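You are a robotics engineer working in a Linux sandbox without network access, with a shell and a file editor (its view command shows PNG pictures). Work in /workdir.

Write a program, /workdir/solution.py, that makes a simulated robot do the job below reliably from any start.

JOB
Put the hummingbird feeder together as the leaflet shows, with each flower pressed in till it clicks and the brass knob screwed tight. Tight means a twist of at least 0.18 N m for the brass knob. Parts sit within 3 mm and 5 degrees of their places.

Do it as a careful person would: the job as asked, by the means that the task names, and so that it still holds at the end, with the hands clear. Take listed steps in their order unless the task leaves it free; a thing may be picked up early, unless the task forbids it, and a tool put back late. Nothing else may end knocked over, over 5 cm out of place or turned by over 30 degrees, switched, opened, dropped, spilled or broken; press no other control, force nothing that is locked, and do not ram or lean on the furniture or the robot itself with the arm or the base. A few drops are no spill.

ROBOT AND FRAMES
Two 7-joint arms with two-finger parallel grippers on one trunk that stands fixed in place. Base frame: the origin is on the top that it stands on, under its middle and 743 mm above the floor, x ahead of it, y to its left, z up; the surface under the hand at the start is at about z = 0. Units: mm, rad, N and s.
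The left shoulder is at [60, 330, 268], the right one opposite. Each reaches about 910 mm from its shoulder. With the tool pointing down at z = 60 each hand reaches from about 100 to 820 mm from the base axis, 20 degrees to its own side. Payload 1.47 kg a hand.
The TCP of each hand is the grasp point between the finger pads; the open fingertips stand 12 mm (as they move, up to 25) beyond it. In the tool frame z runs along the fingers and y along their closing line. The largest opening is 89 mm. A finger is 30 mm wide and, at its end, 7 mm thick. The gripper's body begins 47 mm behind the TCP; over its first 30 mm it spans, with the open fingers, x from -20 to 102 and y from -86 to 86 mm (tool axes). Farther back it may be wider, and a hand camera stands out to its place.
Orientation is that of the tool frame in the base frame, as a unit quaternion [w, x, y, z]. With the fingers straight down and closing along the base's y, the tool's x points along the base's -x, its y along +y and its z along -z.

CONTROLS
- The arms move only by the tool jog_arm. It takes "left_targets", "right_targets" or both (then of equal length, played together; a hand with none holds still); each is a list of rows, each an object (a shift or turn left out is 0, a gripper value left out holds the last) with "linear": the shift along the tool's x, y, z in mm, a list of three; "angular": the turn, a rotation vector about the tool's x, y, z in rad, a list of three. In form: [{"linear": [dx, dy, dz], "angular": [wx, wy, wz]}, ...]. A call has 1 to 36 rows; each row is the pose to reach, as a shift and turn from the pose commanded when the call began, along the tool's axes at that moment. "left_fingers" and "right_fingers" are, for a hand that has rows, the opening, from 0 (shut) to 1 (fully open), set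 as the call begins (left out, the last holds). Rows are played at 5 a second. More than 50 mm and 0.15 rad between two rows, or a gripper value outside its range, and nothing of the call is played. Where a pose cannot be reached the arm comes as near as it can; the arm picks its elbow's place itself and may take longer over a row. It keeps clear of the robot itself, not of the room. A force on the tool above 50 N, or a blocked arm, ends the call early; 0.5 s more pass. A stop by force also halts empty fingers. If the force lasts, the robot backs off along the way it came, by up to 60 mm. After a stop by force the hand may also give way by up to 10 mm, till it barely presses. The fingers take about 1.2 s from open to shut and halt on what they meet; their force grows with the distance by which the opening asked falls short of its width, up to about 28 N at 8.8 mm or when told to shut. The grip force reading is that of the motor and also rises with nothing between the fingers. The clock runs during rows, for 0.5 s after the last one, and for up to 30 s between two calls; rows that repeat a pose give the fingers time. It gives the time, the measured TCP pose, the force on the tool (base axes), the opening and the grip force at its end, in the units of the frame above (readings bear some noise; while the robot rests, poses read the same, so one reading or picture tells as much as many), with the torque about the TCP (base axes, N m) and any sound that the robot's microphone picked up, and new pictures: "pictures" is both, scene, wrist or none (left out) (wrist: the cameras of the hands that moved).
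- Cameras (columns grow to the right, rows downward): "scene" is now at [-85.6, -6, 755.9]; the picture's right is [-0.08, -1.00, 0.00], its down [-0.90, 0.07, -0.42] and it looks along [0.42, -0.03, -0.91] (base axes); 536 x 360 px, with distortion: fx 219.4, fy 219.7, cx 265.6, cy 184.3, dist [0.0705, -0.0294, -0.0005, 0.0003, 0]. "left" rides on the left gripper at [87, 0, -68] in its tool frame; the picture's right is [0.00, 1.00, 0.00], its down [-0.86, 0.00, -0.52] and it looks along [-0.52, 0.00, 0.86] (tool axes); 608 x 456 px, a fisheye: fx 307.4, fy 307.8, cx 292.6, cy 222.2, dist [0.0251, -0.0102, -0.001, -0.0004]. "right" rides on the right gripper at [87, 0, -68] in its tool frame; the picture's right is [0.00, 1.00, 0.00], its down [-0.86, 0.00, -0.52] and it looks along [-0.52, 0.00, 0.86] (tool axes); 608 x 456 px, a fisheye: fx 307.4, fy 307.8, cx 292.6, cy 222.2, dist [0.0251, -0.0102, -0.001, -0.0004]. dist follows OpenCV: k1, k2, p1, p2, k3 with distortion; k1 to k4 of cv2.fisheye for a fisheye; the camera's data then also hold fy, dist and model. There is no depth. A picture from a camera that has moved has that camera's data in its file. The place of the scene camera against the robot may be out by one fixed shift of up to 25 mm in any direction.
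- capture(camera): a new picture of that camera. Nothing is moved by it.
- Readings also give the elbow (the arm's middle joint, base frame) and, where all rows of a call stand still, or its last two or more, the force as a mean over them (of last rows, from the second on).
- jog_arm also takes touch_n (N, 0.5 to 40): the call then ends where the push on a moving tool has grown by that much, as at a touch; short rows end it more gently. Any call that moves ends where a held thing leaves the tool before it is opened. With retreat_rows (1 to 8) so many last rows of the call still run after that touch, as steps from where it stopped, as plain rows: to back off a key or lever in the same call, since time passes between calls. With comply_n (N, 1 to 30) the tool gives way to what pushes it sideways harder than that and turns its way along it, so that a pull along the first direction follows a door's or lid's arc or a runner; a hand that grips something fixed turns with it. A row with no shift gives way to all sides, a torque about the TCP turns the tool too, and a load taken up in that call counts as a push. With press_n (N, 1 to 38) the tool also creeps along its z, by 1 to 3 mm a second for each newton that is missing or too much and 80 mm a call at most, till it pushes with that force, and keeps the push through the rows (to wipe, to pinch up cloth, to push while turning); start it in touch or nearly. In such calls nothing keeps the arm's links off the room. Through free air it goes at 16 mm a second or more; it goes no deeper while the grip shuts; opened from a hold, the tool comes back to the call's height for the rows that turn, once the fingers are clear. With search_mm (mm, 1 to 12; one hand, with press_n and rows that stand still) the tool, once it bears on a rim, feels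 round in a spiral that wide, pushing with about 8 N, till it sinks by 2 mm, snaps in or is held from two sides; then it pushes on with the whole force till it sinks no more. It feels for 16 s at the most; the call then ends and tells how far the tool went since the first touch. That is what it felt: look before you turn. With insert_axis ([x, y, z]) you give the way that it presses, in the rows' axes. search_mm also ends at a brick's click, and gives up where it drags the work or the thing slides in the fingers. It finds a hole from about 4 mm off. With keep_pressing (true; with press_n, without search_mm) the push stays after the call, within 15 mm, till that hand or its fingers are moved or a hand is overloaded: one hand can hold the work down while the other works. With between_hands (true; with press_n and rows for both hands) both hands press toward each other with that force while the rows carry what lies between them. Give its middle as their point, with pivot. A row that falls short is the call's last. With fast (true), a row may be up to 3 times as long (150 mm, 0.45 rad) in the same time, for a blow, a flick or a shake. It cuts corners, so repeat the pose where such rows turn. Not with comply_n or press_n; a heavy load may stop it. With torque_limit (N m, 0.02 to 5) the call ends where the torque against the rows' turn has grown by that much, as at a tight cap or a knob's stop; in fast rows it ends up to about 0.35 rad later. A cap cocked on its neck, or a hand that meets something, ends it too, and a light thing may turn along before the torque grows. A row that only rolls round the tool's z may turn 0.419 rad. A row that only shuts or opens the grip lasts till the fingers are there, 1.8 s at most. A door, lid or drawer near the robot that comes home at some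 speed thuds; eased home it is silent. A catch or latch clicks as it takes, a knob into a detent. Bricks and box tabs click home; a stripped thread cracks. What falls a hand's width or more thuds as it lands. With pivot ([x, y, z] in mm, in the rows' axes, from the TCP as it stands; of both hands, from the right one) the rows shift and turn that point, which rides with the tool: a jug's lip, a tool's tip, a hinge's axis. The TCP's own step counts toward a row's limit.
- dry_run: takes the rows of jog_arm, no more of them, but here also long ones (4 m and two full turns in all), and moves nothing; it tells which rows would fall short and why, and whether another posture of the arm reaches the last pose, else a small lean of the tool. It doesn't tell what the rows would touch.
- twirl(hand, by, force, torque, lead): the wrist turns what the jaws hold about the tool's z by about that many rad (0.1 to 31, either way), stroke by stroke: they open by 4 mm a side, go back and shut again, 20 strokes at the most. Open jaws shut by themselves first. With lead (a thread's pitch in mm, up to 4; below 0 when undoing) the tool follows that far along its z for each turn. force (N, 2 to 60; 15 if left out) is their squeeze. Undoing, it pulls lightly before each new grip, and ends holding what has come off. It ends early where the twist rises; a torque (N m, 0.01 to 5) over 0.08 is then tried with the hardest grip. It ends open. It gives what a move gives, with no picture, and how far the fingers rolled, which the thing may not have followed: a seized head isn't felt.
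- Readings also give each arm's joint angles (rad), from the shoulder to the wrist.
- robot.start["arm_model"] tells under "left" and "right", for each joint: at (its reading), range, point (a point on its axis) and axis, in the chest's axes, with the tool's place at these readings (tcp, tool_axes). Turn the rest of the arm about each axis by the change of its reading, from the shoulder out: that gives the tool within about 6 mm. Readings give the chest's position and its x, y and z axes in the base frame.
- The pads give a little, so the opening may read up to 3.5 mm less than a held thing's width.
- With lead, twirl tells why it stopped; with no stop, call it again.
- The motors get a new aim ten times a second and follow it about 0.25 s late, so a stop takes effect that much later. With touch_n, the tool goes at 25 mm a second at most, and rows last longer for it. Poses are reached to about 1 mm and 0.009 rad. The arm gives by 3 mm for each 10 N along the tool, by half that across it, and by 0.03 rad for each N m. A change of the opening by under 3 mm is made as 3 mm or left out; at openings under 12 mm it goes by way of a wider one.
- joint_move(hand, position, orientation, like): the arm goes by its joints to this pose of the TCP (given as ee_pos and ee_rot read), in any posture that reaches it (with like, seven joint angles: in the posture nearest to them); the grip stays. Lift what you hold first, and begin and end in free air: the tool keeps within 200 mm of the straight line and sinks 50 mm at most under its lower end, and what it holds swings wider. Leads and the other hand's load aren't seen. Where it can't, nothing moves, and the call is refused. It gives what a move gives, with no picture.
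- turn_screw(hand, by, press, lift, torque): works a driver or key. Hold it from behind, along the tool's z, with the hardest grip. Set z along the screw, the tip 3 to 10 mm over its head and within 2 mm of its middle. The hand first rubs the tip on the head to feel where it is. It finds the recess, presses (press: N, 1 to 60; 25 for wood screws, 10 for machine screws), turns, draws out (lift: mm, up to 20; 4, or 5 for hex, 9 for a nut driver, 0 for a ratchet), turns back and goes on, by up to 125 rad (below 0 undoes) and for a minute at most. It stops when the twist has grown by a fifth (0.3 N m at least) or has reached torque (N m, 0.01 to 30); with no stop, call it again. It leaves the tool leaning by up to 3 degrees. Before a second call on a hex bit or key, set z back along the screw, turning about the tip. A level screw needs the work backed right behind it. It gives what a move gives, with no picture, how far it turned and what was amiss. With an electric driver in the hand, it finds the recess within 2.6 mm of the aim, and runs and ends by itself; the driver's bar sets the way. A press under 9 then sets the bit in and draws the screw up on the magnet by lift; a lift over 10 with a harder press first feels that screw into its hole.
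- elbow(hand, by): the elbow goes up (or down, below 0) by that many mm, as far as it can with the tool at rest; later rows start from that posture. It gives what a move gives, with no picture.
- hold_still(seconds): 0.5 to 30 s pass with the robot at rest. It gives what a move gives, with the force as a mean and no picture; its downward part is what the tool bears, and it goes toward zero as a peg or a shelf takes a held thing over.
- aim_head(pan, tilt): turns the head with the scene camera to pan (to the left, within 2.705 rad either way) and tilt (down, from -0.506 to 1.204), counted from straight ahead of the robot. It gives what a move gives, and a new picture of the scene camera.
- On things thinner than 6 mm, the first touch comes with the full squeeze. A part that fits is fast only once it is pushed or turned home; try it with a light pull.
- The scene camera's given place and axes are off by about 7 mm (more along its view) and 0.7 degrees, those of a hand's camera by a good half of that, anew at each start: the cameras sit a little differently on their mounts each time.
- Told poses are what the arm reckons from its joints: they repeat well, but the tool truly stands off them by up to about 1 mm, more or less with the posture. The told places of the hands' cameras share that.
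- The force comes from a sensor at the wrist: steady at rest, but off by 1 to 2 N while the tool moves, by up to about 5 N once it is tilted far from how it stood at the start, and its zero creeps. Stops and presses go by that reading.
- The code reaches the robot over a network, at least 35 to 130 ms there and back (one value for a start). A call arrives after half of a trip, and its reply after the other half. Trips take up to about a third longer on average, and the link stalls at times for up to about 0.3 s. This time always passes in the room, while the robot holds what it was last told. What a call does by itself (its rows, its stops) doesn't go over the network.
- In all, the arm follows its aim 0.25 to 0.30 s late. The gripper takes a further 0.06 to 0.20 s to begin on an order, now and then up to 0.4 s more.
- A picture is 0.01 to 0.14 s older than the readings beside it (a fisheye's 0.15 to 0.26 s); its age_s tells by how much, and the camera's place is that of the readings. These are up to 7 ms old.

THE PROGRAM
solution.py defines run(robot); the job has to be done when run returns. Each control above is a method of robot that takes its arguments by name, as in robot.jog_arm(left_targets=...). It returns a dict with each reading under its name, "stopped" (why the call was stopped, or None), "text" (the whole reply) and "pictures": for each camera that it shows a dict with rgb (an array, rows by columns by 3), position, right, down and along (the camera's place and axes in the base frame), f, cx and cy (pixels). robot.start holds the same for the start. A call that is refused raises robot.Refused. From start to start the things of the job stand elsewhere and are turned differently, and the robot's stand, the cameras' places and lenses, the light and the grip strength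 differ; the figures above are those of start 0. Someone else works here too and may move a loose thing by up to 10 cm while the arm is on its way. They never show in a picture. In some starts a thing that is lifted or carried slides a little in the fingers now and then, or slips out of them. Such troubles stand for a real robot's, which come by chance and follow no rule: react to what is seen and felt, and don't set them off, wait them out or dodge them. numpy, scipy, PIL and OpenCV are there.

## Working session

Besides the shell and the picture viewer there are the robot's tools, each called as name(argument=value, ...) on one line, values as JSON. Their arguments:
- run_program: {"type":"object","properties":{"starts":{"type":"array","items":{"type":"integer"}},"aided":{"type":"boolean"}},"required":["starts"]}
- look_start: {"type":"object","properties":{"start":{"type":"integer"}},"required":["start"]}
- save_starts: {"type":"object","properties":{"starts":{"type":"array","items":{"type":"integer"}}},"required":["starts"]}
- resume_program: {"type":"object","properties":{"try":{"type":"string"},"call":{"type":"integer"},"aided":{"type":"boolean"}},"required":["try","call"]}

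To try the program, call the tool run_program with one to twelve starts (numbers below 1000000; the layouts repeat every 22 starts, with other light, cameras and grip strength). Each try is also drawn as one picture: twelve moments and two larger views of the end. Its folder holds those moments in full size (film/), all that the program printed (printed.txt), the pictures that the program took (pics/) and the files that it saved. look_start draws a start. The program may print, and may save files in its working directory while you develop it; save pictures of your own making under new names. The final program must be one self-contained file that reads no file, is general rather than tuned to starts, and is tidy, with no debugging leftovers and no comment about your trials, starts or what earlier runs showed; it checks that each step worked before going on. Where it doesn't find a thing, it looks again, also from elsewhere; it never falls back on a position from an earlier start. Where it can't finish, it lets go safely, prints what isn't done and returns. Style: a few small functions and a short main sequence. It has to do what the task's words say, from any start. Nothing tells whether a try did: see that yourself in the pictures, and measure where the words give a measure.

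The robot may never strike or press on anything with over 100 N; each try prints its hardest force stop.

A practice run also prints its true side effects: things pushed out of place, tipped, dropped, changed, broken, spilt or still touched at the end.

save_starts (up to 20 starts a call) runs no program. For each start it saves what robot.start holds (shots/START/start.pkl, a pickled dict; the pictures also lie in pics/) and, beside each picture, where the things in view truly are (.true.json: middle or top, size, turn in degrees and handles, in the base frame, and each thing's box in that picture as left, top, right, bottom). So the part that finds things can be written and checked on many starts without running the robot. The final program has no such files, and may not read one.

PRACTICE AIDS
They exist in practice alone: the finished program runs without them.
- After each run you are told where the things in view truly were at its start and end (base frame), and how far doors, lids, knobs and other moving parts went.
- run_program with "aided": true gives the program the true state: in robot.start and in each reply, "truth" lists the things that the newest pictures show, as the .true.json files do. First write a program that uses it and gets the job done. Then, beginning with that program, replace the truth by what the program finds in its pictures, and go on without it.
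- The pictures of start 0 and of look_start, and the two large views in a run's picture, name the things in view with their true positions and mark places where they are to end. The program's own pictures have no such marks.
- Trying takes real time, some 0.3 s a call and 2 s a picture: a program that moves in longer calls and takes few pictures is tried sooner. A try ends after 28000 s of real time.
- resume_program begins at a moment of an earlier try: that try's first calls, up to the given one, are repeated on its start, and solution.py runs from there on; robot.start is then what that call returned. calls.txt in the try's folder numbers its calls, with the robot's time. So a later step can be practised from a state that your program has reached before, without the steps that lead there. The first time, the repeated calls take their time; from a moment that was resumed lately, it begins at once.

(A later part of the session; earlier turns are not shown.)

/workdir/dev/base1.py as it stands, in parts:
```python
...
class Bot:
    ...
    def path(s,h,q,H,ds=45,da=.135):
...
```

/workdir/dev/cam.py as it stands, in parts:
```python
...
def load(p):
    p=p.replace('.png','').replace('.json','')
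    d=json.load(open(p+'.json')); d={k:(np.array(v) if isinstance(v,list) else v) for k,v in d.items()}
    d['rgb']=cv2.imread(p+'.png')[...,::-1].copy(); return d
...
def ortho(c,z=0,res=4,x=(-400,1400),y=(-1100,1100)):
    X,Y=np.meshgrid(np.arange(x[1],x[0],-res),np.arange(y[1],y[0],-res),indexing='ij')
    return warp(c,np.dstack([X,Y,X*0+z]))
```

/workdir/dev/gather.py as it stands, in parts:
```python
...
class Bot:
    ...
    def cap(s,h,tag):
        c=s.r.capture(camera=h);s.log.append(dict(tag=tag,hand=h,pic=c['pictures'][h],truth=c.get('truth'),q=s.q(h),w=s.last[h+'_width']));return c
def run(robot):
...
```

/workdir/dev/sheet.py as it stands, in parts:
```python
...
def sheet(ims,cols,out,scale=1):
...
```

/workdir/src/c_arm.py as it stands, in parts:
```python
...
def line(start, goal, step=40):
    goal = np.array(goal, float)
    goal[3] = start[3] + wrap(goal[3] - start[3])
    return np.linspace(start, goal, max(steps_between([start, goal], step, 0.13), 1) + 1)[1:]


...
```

```bash
cd /workdir; cat dev/cam.py; cat dev/sheet.py
```

```text
import numpy as np,cv2,json
def load(p):
    p=p.replace('.png','').replace('.json','')
    d=json.load(open(p+'.json')); d={k:(np.array(v) if isinstance(v,list) else v) for k,v in d.items()}
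    d['rgb']=cv2.imread(p+'.png')[...,::-1].copy(); return d
def proj(c,P):
    q=(np.asarray(P,float)-c['position'])@np.array([c['right'],c['down'],c['along']]).T
    k=c['dist']
    if c['model']=='fisheye':
        r=np.hypot(q[...,0],q[...,1])+1e-9; t=np.arctan2(r,q[...,2]); t=np.minimum(t,1.4); s=t*(1+k[0]*t**2+k[1]*t**4+k[2]*t**6+k[3]*t**8)/r
    else:
        z=np.maximum(q[...,2],1); r2=np.minimum((q[...,0]**2+q[...,1]**2)/z**2,2.6); s=(1+k[0]*r2+k[1]*r2**2)/z
    return np.stack([c['cx']+c['f']*q[...,0]*s,c['cy']+c['fy']*q[...,1]*s],-1)
def ray(c,uv):
    uv=np.asarray(uv,float); x=(uv[...,0]-c['cx'])/c['f'];y=(uv[...,1]-c['cy'])/c['fy'];d=np.hypot(x,y)+1e-9;k=c['dist'];t=d
    for _ in range(10):
        t=d/(1+k[0]*t**2+k[1]*t**4+(k[2]*t**6+k[3]*t**8 if c['model']=='fisheye' else 0))
    if c['model']!='fisheye':t=np.arctan(t)
    return np.stack([x/d*np.sin(t),y/d*np.sin(t),np.cos(t)],-1)@np.array([c['right'],c['down'],c['along']])
def hit(c,uv,z):
    r=ray(c,uv); return c['position']+r*((z-c['position'][2])/r[...,2])[...,None]
def warp(c,P):
    m=proj(c,P).astype(np.float32); return cv2.remap(c['rgb'],m[...,0],m[...,1],cv2.INTER_CUBIC)
def ortho(c,z=0,res=4,x=(-400,1400),y=(-1100,1100)):
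    X,Y=np.meshgrid(np.arange(x[1],x[0],-res),np.arange(y[1],y[0],-res),indexing='ij')
    return warp(c,np.dstack([X,Y,X*0+z]))
import cv2,numpy as np,sys
def sheet(ims,cols,out,scale=1):
    ims=[cv2.imread(i) if isinstance(i,str) else i for i in ims]
    if scale!=1: ims=[cv2.resize(i,None,fx=scale,fy=scale,interpolation=cv2.INTER_CUBIC if scale>1 else cv2.INTER_AREA) for i in ims]
    h=max(i.shape[0] for i in ims);w=max(i.shape[1] for i in ims)
    rows=(len(ims)+cols-1)//cols
    S=np.zeros((rows*h,cols*w,3),np.uint8)
    for k,i in enumerate(ims):
        if i.ndim==2:i=np.dstack([i]*3)
        S[k//cols*h:k//cols*h+i.shape[0],k%cols*w:k%cols*w+i.shape[1]]=i
    cv2.imwrite(out,S)
if __name__=='__main__':
    sheet(sys.argv[4:],int(sys.argv[2]),sys.argv[1],float(sys.argv[3]))
```

run_program(starts=[1,2,3,7,10,11,12,14,15,20,21,0], aided=true)

```text
start 1: the program ran to its end; ended at 61 s after 40 calls; force stops 0; side effects: none; picture: runs/008_start1/film.png
truly, at the start (base frame, mm): feeder foot middle [299.0, -346.0, 84.0], turned 136.0 degrees; ant moat middle [433.0, -99.0, 17.0], turned 178.0 degrees; nectar basin middle [298.0, -108.0, 17.0], turned -95.0 degrees; feeder cover middle [328.0, -595.0, 17.0], turned 174.0 degrees; feeder flower middle [133.0, -69.0, 13.0], turned 163.0 degrees; feeder flower middle [115.0, 57.0, 13.0], turned 63.0 degrees; feeder flower middle [506.0, 82.0, 13.0], turned 85.0 degrees; feeder flower middle [120.0, 156.0, 13.0], turned -20.0 degrees; feeder flower middle [183.0, 163.0, 13.0], turned 90.0 degrees; feeder flower middle [421.0, -168.0, 13.0], turned -49.0 degrees; brass knob middle [144.0, -667.0, 13.0], turned 122.0 degrees; flower holder middle [320.0, 65.0, 9.0], turned -90.0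 degrees; leaflet middle [610.0, -270.0, 133.0], turned -93.0 degrees
truly, at the end (base frame, mm): feeder foot middle [299.0, -346.0, 84.0], turned 136.0 degrees; ant moat middle [433.0, -99.0, 17.0], turned 178.0 degrees; nectar basin middle [298.0, -108.0, 17.0], turned -95.0 degrees; feeder cover middle [328.0, -595.0, 17.0], turned 174.0 degrees; feeder flower middle [133.0, -69.0, 13.0], turned 163.0 degrees; feeder flower middle [115.0, 57.0, 13.0], turned 63.0 degrees; feeder flower middle [506.0, 82.0, 13.0], turned 85.0 degrees; feeder flower middle [120.0, 156.0, 13.0], turned -20.0 degrees; feeder flower middle [183.0, 163.0, 13.0], turned 90.0 degrees; feeder flower middle [421.0, -168.0, 13.0], turned -49.0 degrees; brass knob middle [144.0, -667.0, 13.0], turned 122.0 degrees; flower holder middle [320.0, 65.0, 9.0], turned -90.0 degrees
survey 28.6 102.22220492362976
time 188.6531400680542

start 2: the program ran to its end; ended at 61 s after 42 calls; force stops 0; side effects: none; picture: runs/008_start2/film.png
truly, at the start (base frame, mm): feeder foot middle [237.0, -232.0, 84.0], turned -84.0 degrees; ant moat middle [449.0, -157.0, 17.0], turned -167.0 degrees; nectar basin middle [302.0, -47.0, 17.0], turned -85.0 degrees; feeder cover middle [274.0, -485.0, 17.0], turned 89.0 degrees; feeder flower middle [457.0, -75.0, 13.0], turned -109.0 degrees; feeder flower middle [459.0, 4.0, 13.0], turned 44.0 degrees; feeder flower middle [333.0, 209.0, 10.0], turned -1.0 degrees; feeder flower middle [130.0, 114.0, 13.0], turned -29.0 degrees; feeder flower middle [407.0, -262.0, 13.0], turned 131.0 degrees; feeder flower middle [125.0, -20.0, 13.0], turned 127.0 degrees; brass knob middle [243.0, -664.0, 13.0], turned -13.0 degrees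; leaflet middle [641.0, -244.0, 133.0], turned -92.0 degrees; flower holder middle [312.0, 137.0, 9.0], turned -94.0 degrees
truly, at the end (base frame, mm): feeder foot middle [237.0, -232.0, 84.0], turned -84.0 degrees; ant moat middle [449.0, -157.0, 17.0], turned -167.0 degrees; nectar basin middle [302.0, -47.0, 17.0], turned -85.0 degrees; feeder cover middle [274.0, -485.0, 17.0], turned 89.0 degrees; feeder flower middle [457.0, -75.0, 13.0], turned -109.0 degrees; feeder flower middle [459.0, 4.0, 13.0], turned 44.0 degrees; feeder flower middle [333.0, 209.0, 10.0], turned -1.0 degrees; feeder flower middle [130.0, 114.0, 13.0], turned -29.0 degrees; feeder flower middle [407.0, -262.0, 13.0], turned 131.0 degrees; feeder flower middle [125.0, -20.0, 13.0], turned 127.0 degrees; brass knob middle [243.0, -664.0, 13.0], turned -13.0 degrees; flower holder middle [312.0, 137.0, 9.0], turned -94.0 degrees
survey 27.3 99.24393081665039
time 193.0697319507599

start 3: the program ran to its end; ended at 70 s after 42 calls; force stops 0; side effects: none; picture: runs/008_start3/film.png
truly, at the start (base frame, mm): feeder foot middle [201.0, -184.0, 84.0], turned 171.0 degrees; ant moat middle [348.0, -195.0, 17.0], turned -138.0 degrees; nectar basin middle [285.0, 26.0, 17.0], turned -85.0 degrees; feeder cover middle [350.0, -392.0, 17.0], turned 84.0 degrees; feeder flower middle [457.0, 132.0, 13.0], turned -3.0 degrees; feeder flower middle [309.0, 320.0, 13.0], turned 117.0 degrees; feeder flower middle [111.0, 187.0, 13.0], turned 100.0 degrees; feeder flower middle [571.0, 173.0, 13.0], turned -175.0 degrees; feeder flower middle [143.0, 52.0, 13.0], turned -60.0 degrees; feeder flower middle [482.0, 21.0, 13.0], turned 110.0 degrees; brass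 knob middle [150.0, -481.0, 13.0], turned -29.0 degrees; leaflet middle [617.0, -111.0, 133.0], turned -89.0 degrees; flower holder middle [320.0, 215.0, 9.0], turned -90.0 degrees
truly, at the end (base frame, mm): feeder foot middle [201.0, -184.0, 84.0], turned 171.0 degrees; ant moat middle [348.0, -195.0, 17.0], turned -138.0 degrees; nectar basin middle [285.0, 26.0, 17.0], turned -85.0 degrees; feeder cover middle [350.0, -392.0, 17.0], turned 84.0 degrees; feeder flower middle [457.0, 132.0, 13.0], turned -3.0 degrees; feeder flower middle [309.0, 320.0, 13.0], turned 117.0 degrees; feeder flower middle [111.0, 187.0, 13.0], turned 100.0 degrees; feeder flower middle [571.0, 173.0, 13.0], turned -175.0 degrees; feeder flower middle [143.0, 52.0, 13.0], turned -60.0 degrees; feeder flower middle [482.0, 21.0, 13.0], turned 110.0 degrees; brass knob middle [150.0, -481.0, 13.0], turned -29.0 degrees; flower holder middle [320.0, 215.0, 9.0], turned -90.0 degrees; leaflet middle [617.0, -111.0, 133.0], turned -89.0 degrees
survey 38.1 112.84915256500244
time 211.77863883972168

start 7: the program ran to its end; ended at 59 s after 40 calls; force stops 0; side effects: none; picture: runs/008_start7/film.png
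truly, at the start (base frame, mm): feeder foot middle [350.0, -251.0, 84.0], turned 83.0 degrees; ant moat middle [522.0, 127.0, 17.0], turned 111.0 degrees; nectar basin middle [132.0, -110.0, 17.0], turned -89.0 degrees; feeder cover middle [241.0, -458.0, 17.0], turned -89.0 degrees; feeder flower middle [301.0, -24.0, 13.0], turned -172.0 degrees; feeder flower middle [390.0, -111.0, 13.0], turned 144.0 degrees; feeder flower middle [497.0, -30.0, 13.0], turned 105.0 degrees; feeder flower middle [388.0, -17.0, 13.0], turned 87.0 degrees; feeder flower middle [181.0, 76.0, 13.0], turned -168.0 degrees; feeder flower middle [446.0, 104.0, 13.0], turned -62.0 degrees; brass knob middle [292.0, -652.0, 13.0], turned -24.0 degrees; leaflet middle [628.0, -286.0, 133.0], turned -87.0 degrees; flower holder middle [320.0, 115.0, 9.0], turned -90.0 degrees
truly, at the end (base frame, mm): feeder foot middle [350.0, -251.0, 84.0], turned 83.0 degrees; ant moat middle [522.0, 127.0, 17.0], turned 111.0 degrees; nectar basin middle [132.0, -110.0, 17.0], turned -89.0 degrees; feeder cover middle [241.0, -458.0, 17.0], turned -89.0 degrees; feeder flower middle [301.0, -24.0, 13.0], turned -172.0 degrees; feeder flower middle [390.0, -111.0, 13.0], turned 144.0 degrees; feeder flower middle [497.0, -30.0, 13.0], turned 105.0 degrees; feeder flower middle [388.0, -17.0, 13.0], turned 87.0 degrees; feeder flower middle [181.0, 76.0, 13.0], turned -168.0 degrees; feeder flower middle [446.0, 104.0, 13.0], turned -62.0 degrees; brass knob middle [292.0, -652.0, 13.0], turned -24.0 degrees; flower holder middle [320.0, 115.0, 9.0], turned -90.0 degrees; leaflet middle [628.0, -286.0, 133.0], turned -87.0 degrees
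survey 28.4 93.23767018318176
time 193.7433032989502

start 10: the program ran to its end; ended at 59 s after 41 calls; force stops 0; side effects: none; picture: runs/008_start10/film.png
truly, at the start (base frame, mm): feeder foot middle [265.0, -60.0, 84.0], turned -93.0 degrees; ant moat middle [434.0, 146.0, 17.0], turned 21.0 degrees; nectar basin middle [300.0, 125.0, 17.0], turned -89.0 degrees; feeder cover middle [367.0, -317.0, 17.0], turned 82.0 degrees; feeder flower middle [423.0, 310.0, 10.0], turned 142.0 degrees; feeder flower middle [383.0, 425.0, 13.0], turned -54.0 degrees; feeder flower middle [533.0, 223.0, 13.0], turned 8.0 degrees; feeder flower middle [86.0, -56.0, 13.0], turned 55.0 degrees; feeder flower middle [501.0, 340.0, 13.0], turned 54.0 degrees; feeder flower middle [221.0, 409.0, 13.0], turned -16.0 degrees; brass knob middle [465.0, -478.0, 13.0], turned -133.0 degrees; leaflet middle [599.0, -56.0, 133.0], turned -93.0 degrees; flower holder middle [320.0, 315.0, 9.0], turned -90.0 degrees
truly, at the end (base frame, mm): feeder foot middle [265.0, -60.0, 84.0], turned -93.0 degrees; ant moat middle [434.0, 146.0, 17.0], turned 21.0 degrees; nectar basin middle [300.0, 125.0, 17.0], turned -89.0 degrees; feeder cover middle [367.0, -317.0, 17.0], turned 82.0 degrees; feeder flower middle [423.0, 310.0, 10.0], turned 142.0 degrees; feeder flower middle [383.0, 425.0, 13.0], turned -54.0 degrees; feeder flower middle [533.0, 223.0, 13.0], turned 8.0 degrees; feeder flower middle [86.0, -56.0, 13.0], turned 55.0 degrees; feeder flower middle [501.0, 340.0, 13.0], turned 54.0 degrees; feeder flower middle [221.0, 409.0, 13.0], turned -16.0 degrees; brass knob middle [465.0, -478.0, 13.0], turned -133.0 degrees; flower holder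 middle [320.0, 315.0, 9.0], turned -90.0 degrees; leaflet middle [599.0, -56.0, 133.0], turned -93.0 degrees
survey 28.4 84.35733604431152
time 193.66601014137268

start 11: the program ran to its end; ended at 67 s after 44 calls; force stops 0; side effects: none; picture: runs/008_start11/film.png
truly, at the start (base frame, mm): feeder foot middle [257.0, -308.0, 84.0], turned 82.0 degrees; ant moat middle [465.0, -164.0, 17.0], turned -70.0 degrees; nectar basin middle [186.0, -117.0, 17.0], turned 75.0 degrees; feeder cover middle [341.0, -526.0, 17.0], turned 177.0 degrees; feeder flower middle [517.0, 166.0, 13.0], turned -93.0 degrees; feeder flower middle [179.0, 93.0, 13.0], turned 20.0 degrees; feeder flower middle [310.0, 223.0, 13.0], turned 141.0 degrees; feeder flower middle [478.0, -365.0, 13.0], turned -49.0 degrees; feeder flower middle [190.0, 29.0, 13.0], turned 39.0 degrees; feeder flower middle [456.0, 21.0, 13.0], turned -175.0 degrees; brass knob middle [198.0, -508.0, 13.0], turned 119.0 degrees; flower holder middle [323.0, 74.0, 9.0], turned -88.0 degrees; leaflet middle [641.0, -339.0, 133.0], turned -91.0 degrees
truly, at the end (base frame, mm): feeder foot middle [288.0, -266.0, 84.0], turned 82.0 degrees; ant moat middle [465.0, -164.0, 17.0], turned -70.0 degrees; nectar basin middle [186.0, -117.0, 17.0], turned 75.0 degrees; feeder cover middle [341.0, -526.0, 17.0], turned 177.0 degrees; feeder flower middle [517.0, 166.0, 13.0], turned -93.0 degrees; feeder flower middle [179.0, 93.0, 13.0], turned 20.0 degrees; feeder flower middle [310.0, 223.0, 13.0], turned 141.0 degrees; feeder flower middle [478.0, -365.0, 13.0], turned -49.0 degrees; feeder flower middle [190.0, 29.0, 13.0], turned 39.0 degrees; feeder flower middle [456.0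, 21.0, 13.0], turned -175.0 degrees; brass knob middle [198.0, -508.0, 13.0], turned 119.0 degrees; flower holder middle [323.0, 74.0, 9.0], turned -88.0 degrees
survey 30.1 111.08119130134583
time 207.66407799720764

start 12: the program ran to its end; ended at 67 s after 41 calls; force stops 0; side effects: none; picture: runs/008_start12/film.png
truly, at the start (base frame, mm): feeder foot middle [548.0, -120.0, 84.0], turned 76.0 degrees; ant moat middle [621.0, 96.0, 17.0], turned -95.0 degrees; nectar basin middle [351.0, -91.0, 17.0], turned 179.0 degrees; feeder cover middle [795.0, -116.0, 17.0], turned 172.0 degrees; feeder flower middle [232.0, 270.0, 13.0], turned 138.0 degrees; feeder flower middle [343.0, 152.0, 13.0], turned 169.0 degrees; feeder flower middle [310.0, 34.0, 13.0], turned 121.0 degrees; feeder flower middle [320.0, 86.0, 13.0], turned 80.0 degrees; feeder flower middle [90.0, -58.0, 10.0], turned -94.0 degrees; feeder flower middle [156.0, -150.0, 13.0], turned -36.0 degrees; brass knob middle [574.0, 8.0, 13.0], turned 119.0 degrees; leaflet middle [621.0, 305.0, 133.0], turned -3.0 degrees; flower holder middle [143.0, 44.0, 9.0], turned 7.0 degrees
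truly, at the end (base frame, mm): feeder foot middle [548.0, -120.0, 84.0], turned 76.0 degrees; ant moat middle [621.0, 96.0, 17.0], turned -95.0 degrees; nectar basin middle [351.0, -91.0, 17.0], turned 179.0 degrees; feeder cover middle [795.0, -116.0, 17.0], turned 172.0 degrees; feeder flower middle [232.0, 270.0, 13.0], turned 138.0 degrees; feeder flower middle [343.0, 152.0, 13.0], turned 169.0 degrees; feeder flower middle [310.0, 34.0, 13.0], turned 121.0 degrees; feeder flower middle [320.0, 86.0, 13.0], turned 80.0 degrees; feeder flower middle [90.0, -58.0, 10.0], turned -94.0 degrees; feeder flower middle [156.0, -150.0, 13.0], turned -36.0 degrees; brass knob middle [574.0, 8.0, 13.0], turned 119.0 degrees; flower holder middle [143.0, 44.0, 9.0], turned 7.0 degrees; leaflet middle [621.0, 305.0, 133.0], turned -3.0 degrees
survey 28.4 83.84667611122131
time 202.08398151397705

start 14: the program ran to its end; ended at 59 s after 39 calls; force stops 2, the hardest at 50 N; side effects: none; picture: runs/008_start14/film.png
truly, at the start (base frame, mm): feeder foot middle [232.0, 273.0, 84.0], turned 175.0 degrees; ant moat middle [428.0, 235.0, 17.0], turned -45.0 degrees; nectar basin middle [304.0, 462.0, 17.0], turned -86.0 degrees; feeder cover middle [360.0, 36.0, 17.0], turned -50.0 degrees; feeder flower middle [281.0, 730.0, 13.0], turned -175.0 degrees; feeder flower middle [185.0, 707.0, 13.0], turned 162.0 degrees; feeder flower middle [481.0, 655.0, 13.0], turned 140.0 degrees; feeder flower middle [125.0, 617.0, 13.0], turned -18.0 degrees; feeder flower middle [380.0, 709.0, 13.0], turned -128.0 degrees; feeder flower middle [518.0, 496.0, 13.0], turned -7.0 degrees; brass knob middle [366.0, -167.0, 13.0], turned -9.0 degrees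; leaflet middle [644.0, 248.0, 133.0], turned -89.0 degrees; flower holder middle [320.0, 615.0, 9.0], turned -90.0 degrees
truly, at the end (base frame, mm): feeder foot middle [200.0, 214.0, 84.0], turned 173.0 degrees; ant moat middle [428.0, 235.0, 17.0], turned -45.0 degrees; nectar basin middle [304.0, 462.0, 17.0], turned -86.0 degrees; feeder cover middle [360.0, 36.0, 17.0], turned -50.0 degrees; feeder flower middle [281.0, 730.0, 13.0], turned -175.0 degrees; feeder flower middle [185.0, 707.0, 13.0], turned 162.0 degrees; feeder flower middle [481.0, 655.0, 13.0], turned 140.0 degrees; feeder flower middle [125.0, 617.0, 13.0], turned -18.0 degrees; feeder flower middle [380.0, 709.0, 13.0], turned -128.0 degrees; feeder flower middle [518.0, 496.0, 13.0], turned -7.0 degrees; brass knob middle [366.0, -167.0, 13.0], turned -9.0 degrees; flower holder middle [320.0, 615.0, 9.0], turned -90.0 degrees
[ 3.015e+02 -5.549e+02  3.050e+02 -8.000e-01  5.000e-01] ['stops so far: 1, the hardest at 50 N', 'stopped in row 27 (right hand): the force on the tool passed its limit at 50 N (the readings are from after the stop); the commanded pose is now the measured one']
survey 29.9 92.40974688529968
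[ 3.015e+02 -5.549e+02  3.050e+02 -8.000e-01  5.000e-01] ['stops so far: 2, the hardest at 50 N', 'stopped in row 20 (right hand): the force on the tool passed its limit at 50 N (the readings are from after the stop); the commanded pose is now the measured one']
time 159.68846082687378

start 15: the program ran to its end; ended at 64 s after 42 calls; force stops 0; side effects: none; picture: runs/008_start15/film.png
truly, at the start (base frame, mm): feeder foot middle [352.0, -267.0, 84.0], turned -78.0 degrees; ant moat middle [359.0, -73.0, 17.0], turned -43.0 degrees; nectar basin middle [170.0, -60.0, 17.0], turned 135.0 degrees; feeder cover middle [383.0, -478.0, 17.0], turned -84.0 degrees; feeder flower middle [459.0, 100.0, 13.0], turned -72.0 degrees; feeder flower middle [382.0, 230.0, 13.0], turned 46.0 degrees; feeder flower middle [396.0, 3.0, 13.0], turned -20.0 degrees; feeder flower middle [532.0, 48.0, 13.0], turned 8.0 degrees; feeder flower middle [119.0, 140.0, 13.0], turned 35.0 degrees; feeder flower middle [303.0, 217.0, 13.0], turned 142.0 degrees; brass knob middle [474.0, -637.0, 13.0], turned -121.0 degrees; flower holder middle [320.0, 115.0, 9.0], turned -90.0 degrees; leaflet middle [636.0, -221.0, 133.0], turned -92.0 degrees
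truly, at the end (base frame, mm): feeder foot middle [352.0, -267.0, 84.0], turned -78.0 degrees; ant moat middle [359.0, -73.0, 17.0], turned -43.0 degrees; nectar basin middle [170.0, -60.0, 17.0], turned 135.0 degrees; feeder cover middle [383.0, -478.0, 17.0], turned -84.0 degrees; feeder flower middle [459.0, 100.0, 13.0], turned -72.0 degrees; feeder flower middle [382.0, 230.0, 13.0], turned 46.0 degrees; feeder flower middle [396.0, 3.0, 13.0], turned -20.0 degrees; feeder flower middle [532.0, 48.0, 13.0], turned 8.0 degrees; feeder flower middle [119.0, 140.0, 13.0], turned 35.0 degrees; feeder flower middle [303.0, 217.0, 13.0], turned 142.0 degrees; brass knob middle [474.0, -637.0, 13.0], turned -121.0 degrees; flower holder middle [320.0, 115.0, 9.0], turned -90.0 degrees; leaflet middle [636.0, -221.0, 133.0], turned -92.0 degrees
survey 28.6 101.83224558830261
time 181.15770053863525

start 20: the program ran to its end; ended at 74 s after 43 calls; force stops 0; side effects: none; picture: runs/008_start20/film.png
truly, at the start (base frame, mm): feeder foot middle [567.0, -26.0, 84.0], turned -74.0 degrees; ant moat middle [392.0, 118.0, 17.0], turned 133.0 degrees; nectar basin middle [369.0, -73.0, 17.0], turned -86.0 degrees; feeder cover middle [822.0, 60.0, 17.0], turned -27.0 degrees; feeder flower middle [132.0, 179.0, 13.0], turned -78.0 degrees; feeder flower middle [315.0, -179.0, 13.0], turned 2.0 degrees; feeder flower middle [64.0, -149.0, 13.0], turned -112.0 degrees; feeder flower middle [296.0, 148.0, 13.0], turned 26.0 degrees; feeder flower middle [315.0, 43.0, 13.0], turned -113.0 degrees; feeder flower middle [225.0, 171.0, 13.0], turned -25.0 degrees; brass knob middle [596.0, 138.0, 13.0], turned 140.0 degrees; leaflet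 middle [485.0, 366.0, 133.0], turned 12.0 degrees; flower holder middle [185.0, 20.0, 9.0], turned 0.0 degrees
truly, at the end (base frame, mm): feeder foot middle [567.0, -26.0, 84.0], turned -74.0 degrees; ant moat middle [392.0, 118.0, 17.0], turned 133.0 degrees; nectar basin middle [369.0, -73.0, 17.0], turned -86.0 degrees; feeder cover middle [822.0, 60.0, 17.0], turned -27.0 degrees; feeder flower middle [132.0, 179.0, 13.0], turned -78.0 degrees; feeder flower middle [315.0, -179.0, 13.0], turned 2.0 degrees; feeder flower middle [64.0, -149.0, 13.0], turned -112.0 degrees; feeder flower middle [296.0, 148.0, 13.0], turned 26.0 degrees; feeder flower middle [315.0, 43.0, 13.0], turned -113.0 degrees; feeder flower middle [225.0, 171.0, 13.0], turned -25.0 degrees; brass knob middle [596.0, 138.0, 13.0], turned 140.0 degrees; flower holder middle [185.0, 20.0, 9.0], turned 0.0 degrees; leaflet middle [485.0, 366.0, 133.0], turned 12.0 degrees
survey 38.0 117.59962868690491
time 204.78106355667114

start 21: the program ran to its end; ended at 61 s after 40 calls; force stops 0; side effects: none; picture: runs/008_start21/film.png
truly, at the start (base frame, mm): feeder foot middle [601.0, -146.0, 84.0], turned -176.0 degrees; ant moat middle [494.0, -1.0, 17.0], turned 0.0 degrees; nectar basin middle [398.0, -143.0, 17.0], turned -98.0 degrees; feeder cover middle [847.0, -50.0, 17.0], turned 86.0 degrees; feeder flower middle [84.0, -70.0, 13.0], turned -88.0 degrees; feeder flower middle [382.0, 170.0, 13.0], turned -166.0 degrees; feeder flower middle [515.0, 67.0, 13.0], turned -125.0 degrees; feeder flower middle [170.0, 213.0, 13.0], turned 65.0 degrees; feeder flower middle [135.0, -86.0, 13.0], turned 19.0 degrees; feeder flower middle [404.0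, 93.0, 13.0], turned -120.0 degrees; brass knob middle [828.0, 90.0, 13.0], turned -29.0 degrees; flower holder middle [235.0, -30.0, 9.0], turned 0.0 degrees; leaflet middle [648.0, 276.0, 133.0], turned 1.0 degrees
truly, at the end (base frame, mm): feeder foot middle [601.0, -146.0, 84.0], turned -176.0 degrees; ant moat middle [494.0, -1.0, 17.0], turned 0.0 degrees; nectar basin middle [398.0, -143.0, 17.0], turned -98.0 degrees; feeder cover middle [847.0, -50.0, 17.0], turned 86.0 degrees; feeder flower middle [84.0, -70.0, 13.0], turned -88.0 degrees; feeder flower middle [382.0, 170.0, 13.0], turned -166.0 degrees; feeder flower middle [515.0, 67.0, 13.0], turned -125.0 degrees; feeder flower middle [170.0, 213.0, 13.0], turned 65.0 degrees; feeder flower middle [135.0, -86.0, 13.0], turned 19.0 degrees; feeder flower middle [404.0, 93.0, 13.0], turned -120.0 degrees; brass knob middle [828.0, 90.0, 13.0], turned -29.0 degrees; flower holder middle [235.0, -30.0, 9.0], turned 0.0 degrees; leaflet middle [648.0, 276.0, 133.0], turned 1.0 degrees
survey 30.4 98.36179232597351
time 164.2835874557495

start 0: the program ran to its end; ended at 55 s after 39 calls; force stops 0; side effects: none; picture: runs/008_start0/film.png
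truly, at the start (base frame, mm): feeder foot middle [149.0, -95.0, 84.0], turned 5.0 degrees; ant moat middle [453.0, 131.0, 17.0], turned 56.0 degrees; nectar basin middle [251.0, 106.0, 17.0], turned 166.0 degrees; feeder cover middle [258.0, -325.0, 17.0], turned -30.0 degrees; feeder flower middle [439.0, 361.0, 13.0], turned 46.0 degrees; feeder flower middle [101.0, 227.0, 13.0], turned -128.0 degrees; feeder flower middle [222.0, 400.0, 13.0], turned 61.0 degrees; feeder flower middle [360.0, 366.0, 13.0], turned -69.0 degrees; feeder flower middle [351.0, -106.0, 13.0], turned -28.0 degrees; feeder flower middle [453.0, 262.0, 13.0], turned 42.0 degrees; brass knob middle [270.0, -538.0, 13.0], turned 104.0 degrees; leaflet middle [523.0, -231.0, 133.0], turned -88.0 degrees; flower holder middle [270.0, 265.0, 9.0], turned -90.0 degrees
truly, at the end (base frame, mm): feeder foot middle [149.0, -95.0, 84.0], turned 5.0 degrees; ant moat middle [453.0, 131.0, 17.0], turned 56.0 degrees; nectar basin middle [251.0, 106.0, 17.0], turned 166.0 degrees; feeder cover middle [258.0, -325.0, 17.0], turned -30.0 degrees; feeder flower middle [439.0, 361.0, 13.0], turned 46.0 degrees; feeder flower middle [101.0, 227.0, 13.0], turned -128.0 degrees; feeder flower middle [222.0, 400.0, 13.0], turned 61.0 degrees; feeder flower middle [360.0, 366.0, 13.0], turned -69.0 degrees; feeder flower middle [351.0, -106.0, 13.0], turned -28.0 degrees; feeder flower middle [453.0, 262.0, 13.0], turned 42.0 degrees; brass knob middle [270.0, -538.0, 13.0], turned 104.0 degrees; flower holder middle [270.0, 265.0, 9.0], turned -90.0 degrees; leaflet middle [523.0, -231.0, 133.0], turned -88.0 degrees
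survey 30.1 97.53186368942261
time 161.49504446983337
```

```bash
ls /workdir/runs
```

```text
003_start10
004_start10
005_start10
006_start10
007_start4
008_start0
008_start1
008_start10
008_start11
008_start12
008_start14
008_start15
008_start2
008_start20
008_start21
008_start3
008_start7
```

View /workdir/runs/008_start14/film.png

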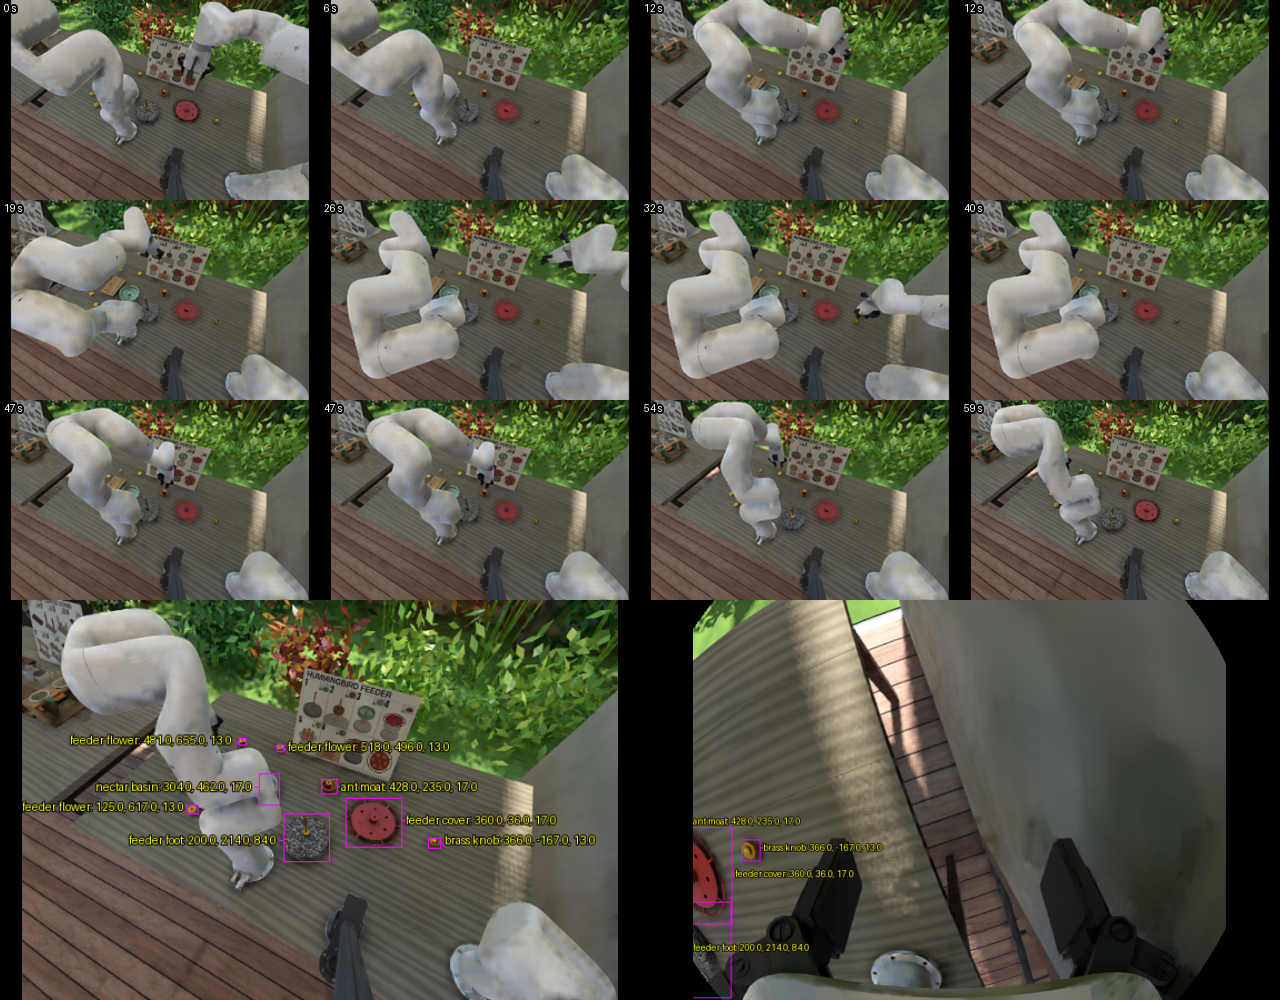

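```bash
cd /workdir && cut -c1-220 runs/008_start14/calls.txt; ls runs/008_start14 runs/008_start14/film; python3 -c "
import pickle
s=pickle.load(open('shots/14/start.pkl','rb'))
print(s['text'][:900])"
```

```text
1 5.9 s jog_arm
2 6.0 s capture
3 12.3 s jog_arm
4 12.4 s capture
5 14.7 s jog_arm
6 14.8 s capture
7 16.4 s jog_arm
8 16.5 s capture
9 19.2 s jog_arm
10 19.3 s capture
11 21.6 s jog_arm
12 21.7 s capture
13 23.4 s jog_arm
14 23.6 s capture
15 25.9 s jog_arm
16 26.0 s capture
17 28.3 s jog_arm
18 28.4 s capture
19 29.9 s jog_arm
20 30.1 s capture
21 32.4 s jog_arm
22 32.5 s capture
23 35.8 s jog_arm
24 35.9 s capture
25 40.5 s jog_arm
26 44.4 s jog_arm
27 44.5 s capture
28 46.6 s jog_arm
29 46.7 s capture
30 48.8 s jog_arm
31 49.1 s capture
32 51.4 s jog_arm
33 51.5 s capture
34 54.2 s jog_arm
35 54.4 s capture
36 56.9 s jog_arm
37 57.0 s capture
38 58.7 s jog_arm
39 58.8 s capture
runs/008_start14:
calls.txt
film
film.png
log.pkl
pics
printed.txt
solution.py

runs/008_start14/film:
00_0s.png
01_6s.png
02_12s.png
03_12s.png
04_19s.png
05_26s.png
06_32s.png
07_40s.png
08_47s.png
09_47s.png
10_54s.png
11_59s.png
clock: 0.0
left_ee_pos: [68.4, 730.5, 360.1]
left_ee_rot: [0.0, 0.0, 1.0, 0.0]
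left_force: [0.0, 0.0, 0.0]
left_ft_torque: [0.0, 0.0, 0.0]
left_width: 88.9
left_grasp_force: 0.1
left_joint angles: [-1.51, -0.258, -0.033, 1.93, -0.009, 1.47, 1.6]
left_elbow: [56.8, 306.1, 564.9]
right_ee_pos: [383.9, 76.9, 311.9]
right_ee_rot: [0.0, 0.0, 1.0, 0.0]
right_force: [0.0, 0.0, 0.0]
right_ft_torque: [0.0, 0.0, 0.0]
right_width: 88.9
right_grasp_force: 0.1
right_joint angles: [0.81, 0.141, 0.096, 1.63, -0.014, 1.372, -2.234]
right_elbow: [119.9, -259.2, 550.9]
chest position: [-0.1, 0.1, 268.1]
chest axes: [[1.0, 0.0, 0.0], [0.0, 1.0, 0.0], [0.0, 0.0, 1.0]]
head pan, tilt: [0.445, 1.016]
```

```bash
cd /workdir
python3 - <<'E'
import pickle,numpy as np,sys,cv2
sys.path.insert(0,'dev')
from cam import *
from sheet import sheet
d=pickle.load(open('runs/008_start14/log.pkl','rb'))
print(d['log'][0]['q'])
ims=[]
for s in range(22):
    st=pickle.load(open(f'shots/{s}/start.pkl','rb'))
    c=st['pictures']['scene'];c={k:(np.array(v) if isinstance(v,list) else v) for k,v in c.items()}
    c.setdefault('model','pin')
    o=ortho(c,0,8,(-400,1600),(-1100,1100))[...,::-1].copy()
    for y in(-500,500):
        cv2.line(o,((1100-y)//8,0),((1100-y)//8,300),(0,255,255),1)
    for h in('left','right'):
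        p=st[h+'_ee_pos'];cv2.circle(o,(int((1100-p[1])/8),int((1600-p[0])/8)),3,(255,0,255),-1)
    cv2.putText(o,str(s),(5,20),0,.7,(255,255,255),2);ims.append(o)
sheet(ims,6,'v/a.png')
E
```

```text
[ 3.76000000e+02 -4.94000000e+02  3.09600000e+02 -1.44883262e-01
  4.18234530e-01]
```

View /workdir/v/a.png

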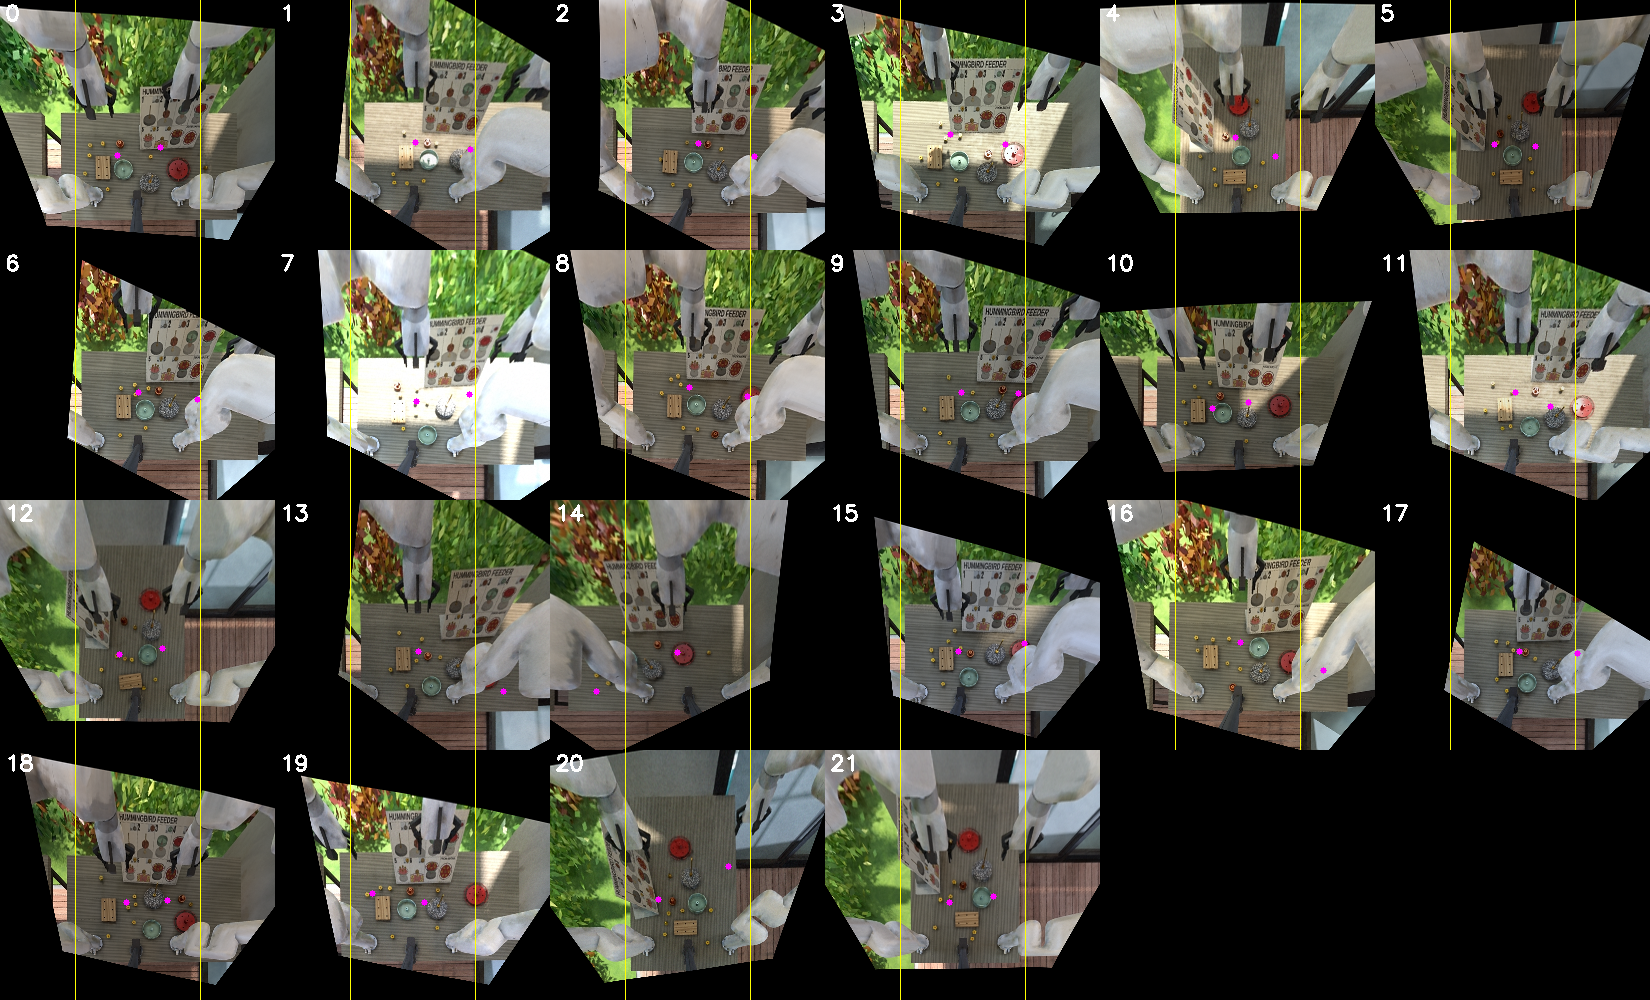

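```bash
cd /workdir && cat > dev/data.py <<'E'
import pickle,numpy as np,sys,cv2,glob,json
sys.path.insert(0,'/workdir/dev')
from sheet import sheet
STARTS=[0,1,2,3,7,10,11,12,14,15,20,21]
def log(s): return pickle.load(open(f'/workdir/runs/008_start{s}/log.pkl','rb'))
E
python3 - <<'E'
exec(open('/workdir/dev/data.py').read())
d=log(7)
sheet([e['pic']['rgb'][...,::-1] for e in d['log']],5,'v/a.png',.6)
print([ (e['tag'] if e['tag']=='survey' else e['tag'][0]) for e in d['log']])
print({k:v for k,v in d['log'][0]['pic'].items() if k!='rgb'})
print(d['log'][-1]['truth'][:3])
E
```

```text
['survey', 'survey', 'survey', 'survey', 'survey', 'survey', 'survey', 'survey', 'survey', 'survey', 'brass knob', 'brass knob', 'cover', 'foot', 'flower', 'basin', 'flower', 'flower', 'ant moat']
{'position': array([ 333.4, -585.1,  405.8]), 'right': array([-0.6832, -0.7302,  0.0039]), 'down': array([-0.7296,  0.6827,  0.0405]), 'along': array([-0.0322,  0.0248, -0.9991]), 'f': 307.4, 'cx': 292.6, 'cy': 222.2, 'fy': 307.8, 'dist': array([ 0.0251, -0.0102, -0.001 , -0.0004]), 'model': 'fisheye', 'age_s': 0.175}
[{'name': 'feeder foot', 'centre': [350.0, -251.0, 84.0], 'size': [150.0, 150.0, 168.0], 'yaw': 83.0, 'tilt': 0, 'foot_top_z': [0.0, 168.0]}, {'name': 'ant moat', 'centre': [522.0, 127.0, 17.0], 'size': [57.0, 57.0, 34.0], 'yaw': 111.0, 'tilt': 0, 'foot_top_z': [0.0, 34.0]}, {'name': 'nectar basin', 'centre': [132.0, -110.0, 17.0], 'size': [143.0, 143.0, 34.0], 'yaw': -89.0, 'tilt': 0, 'foot_top_z': [0.0, 34.0]}]
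```

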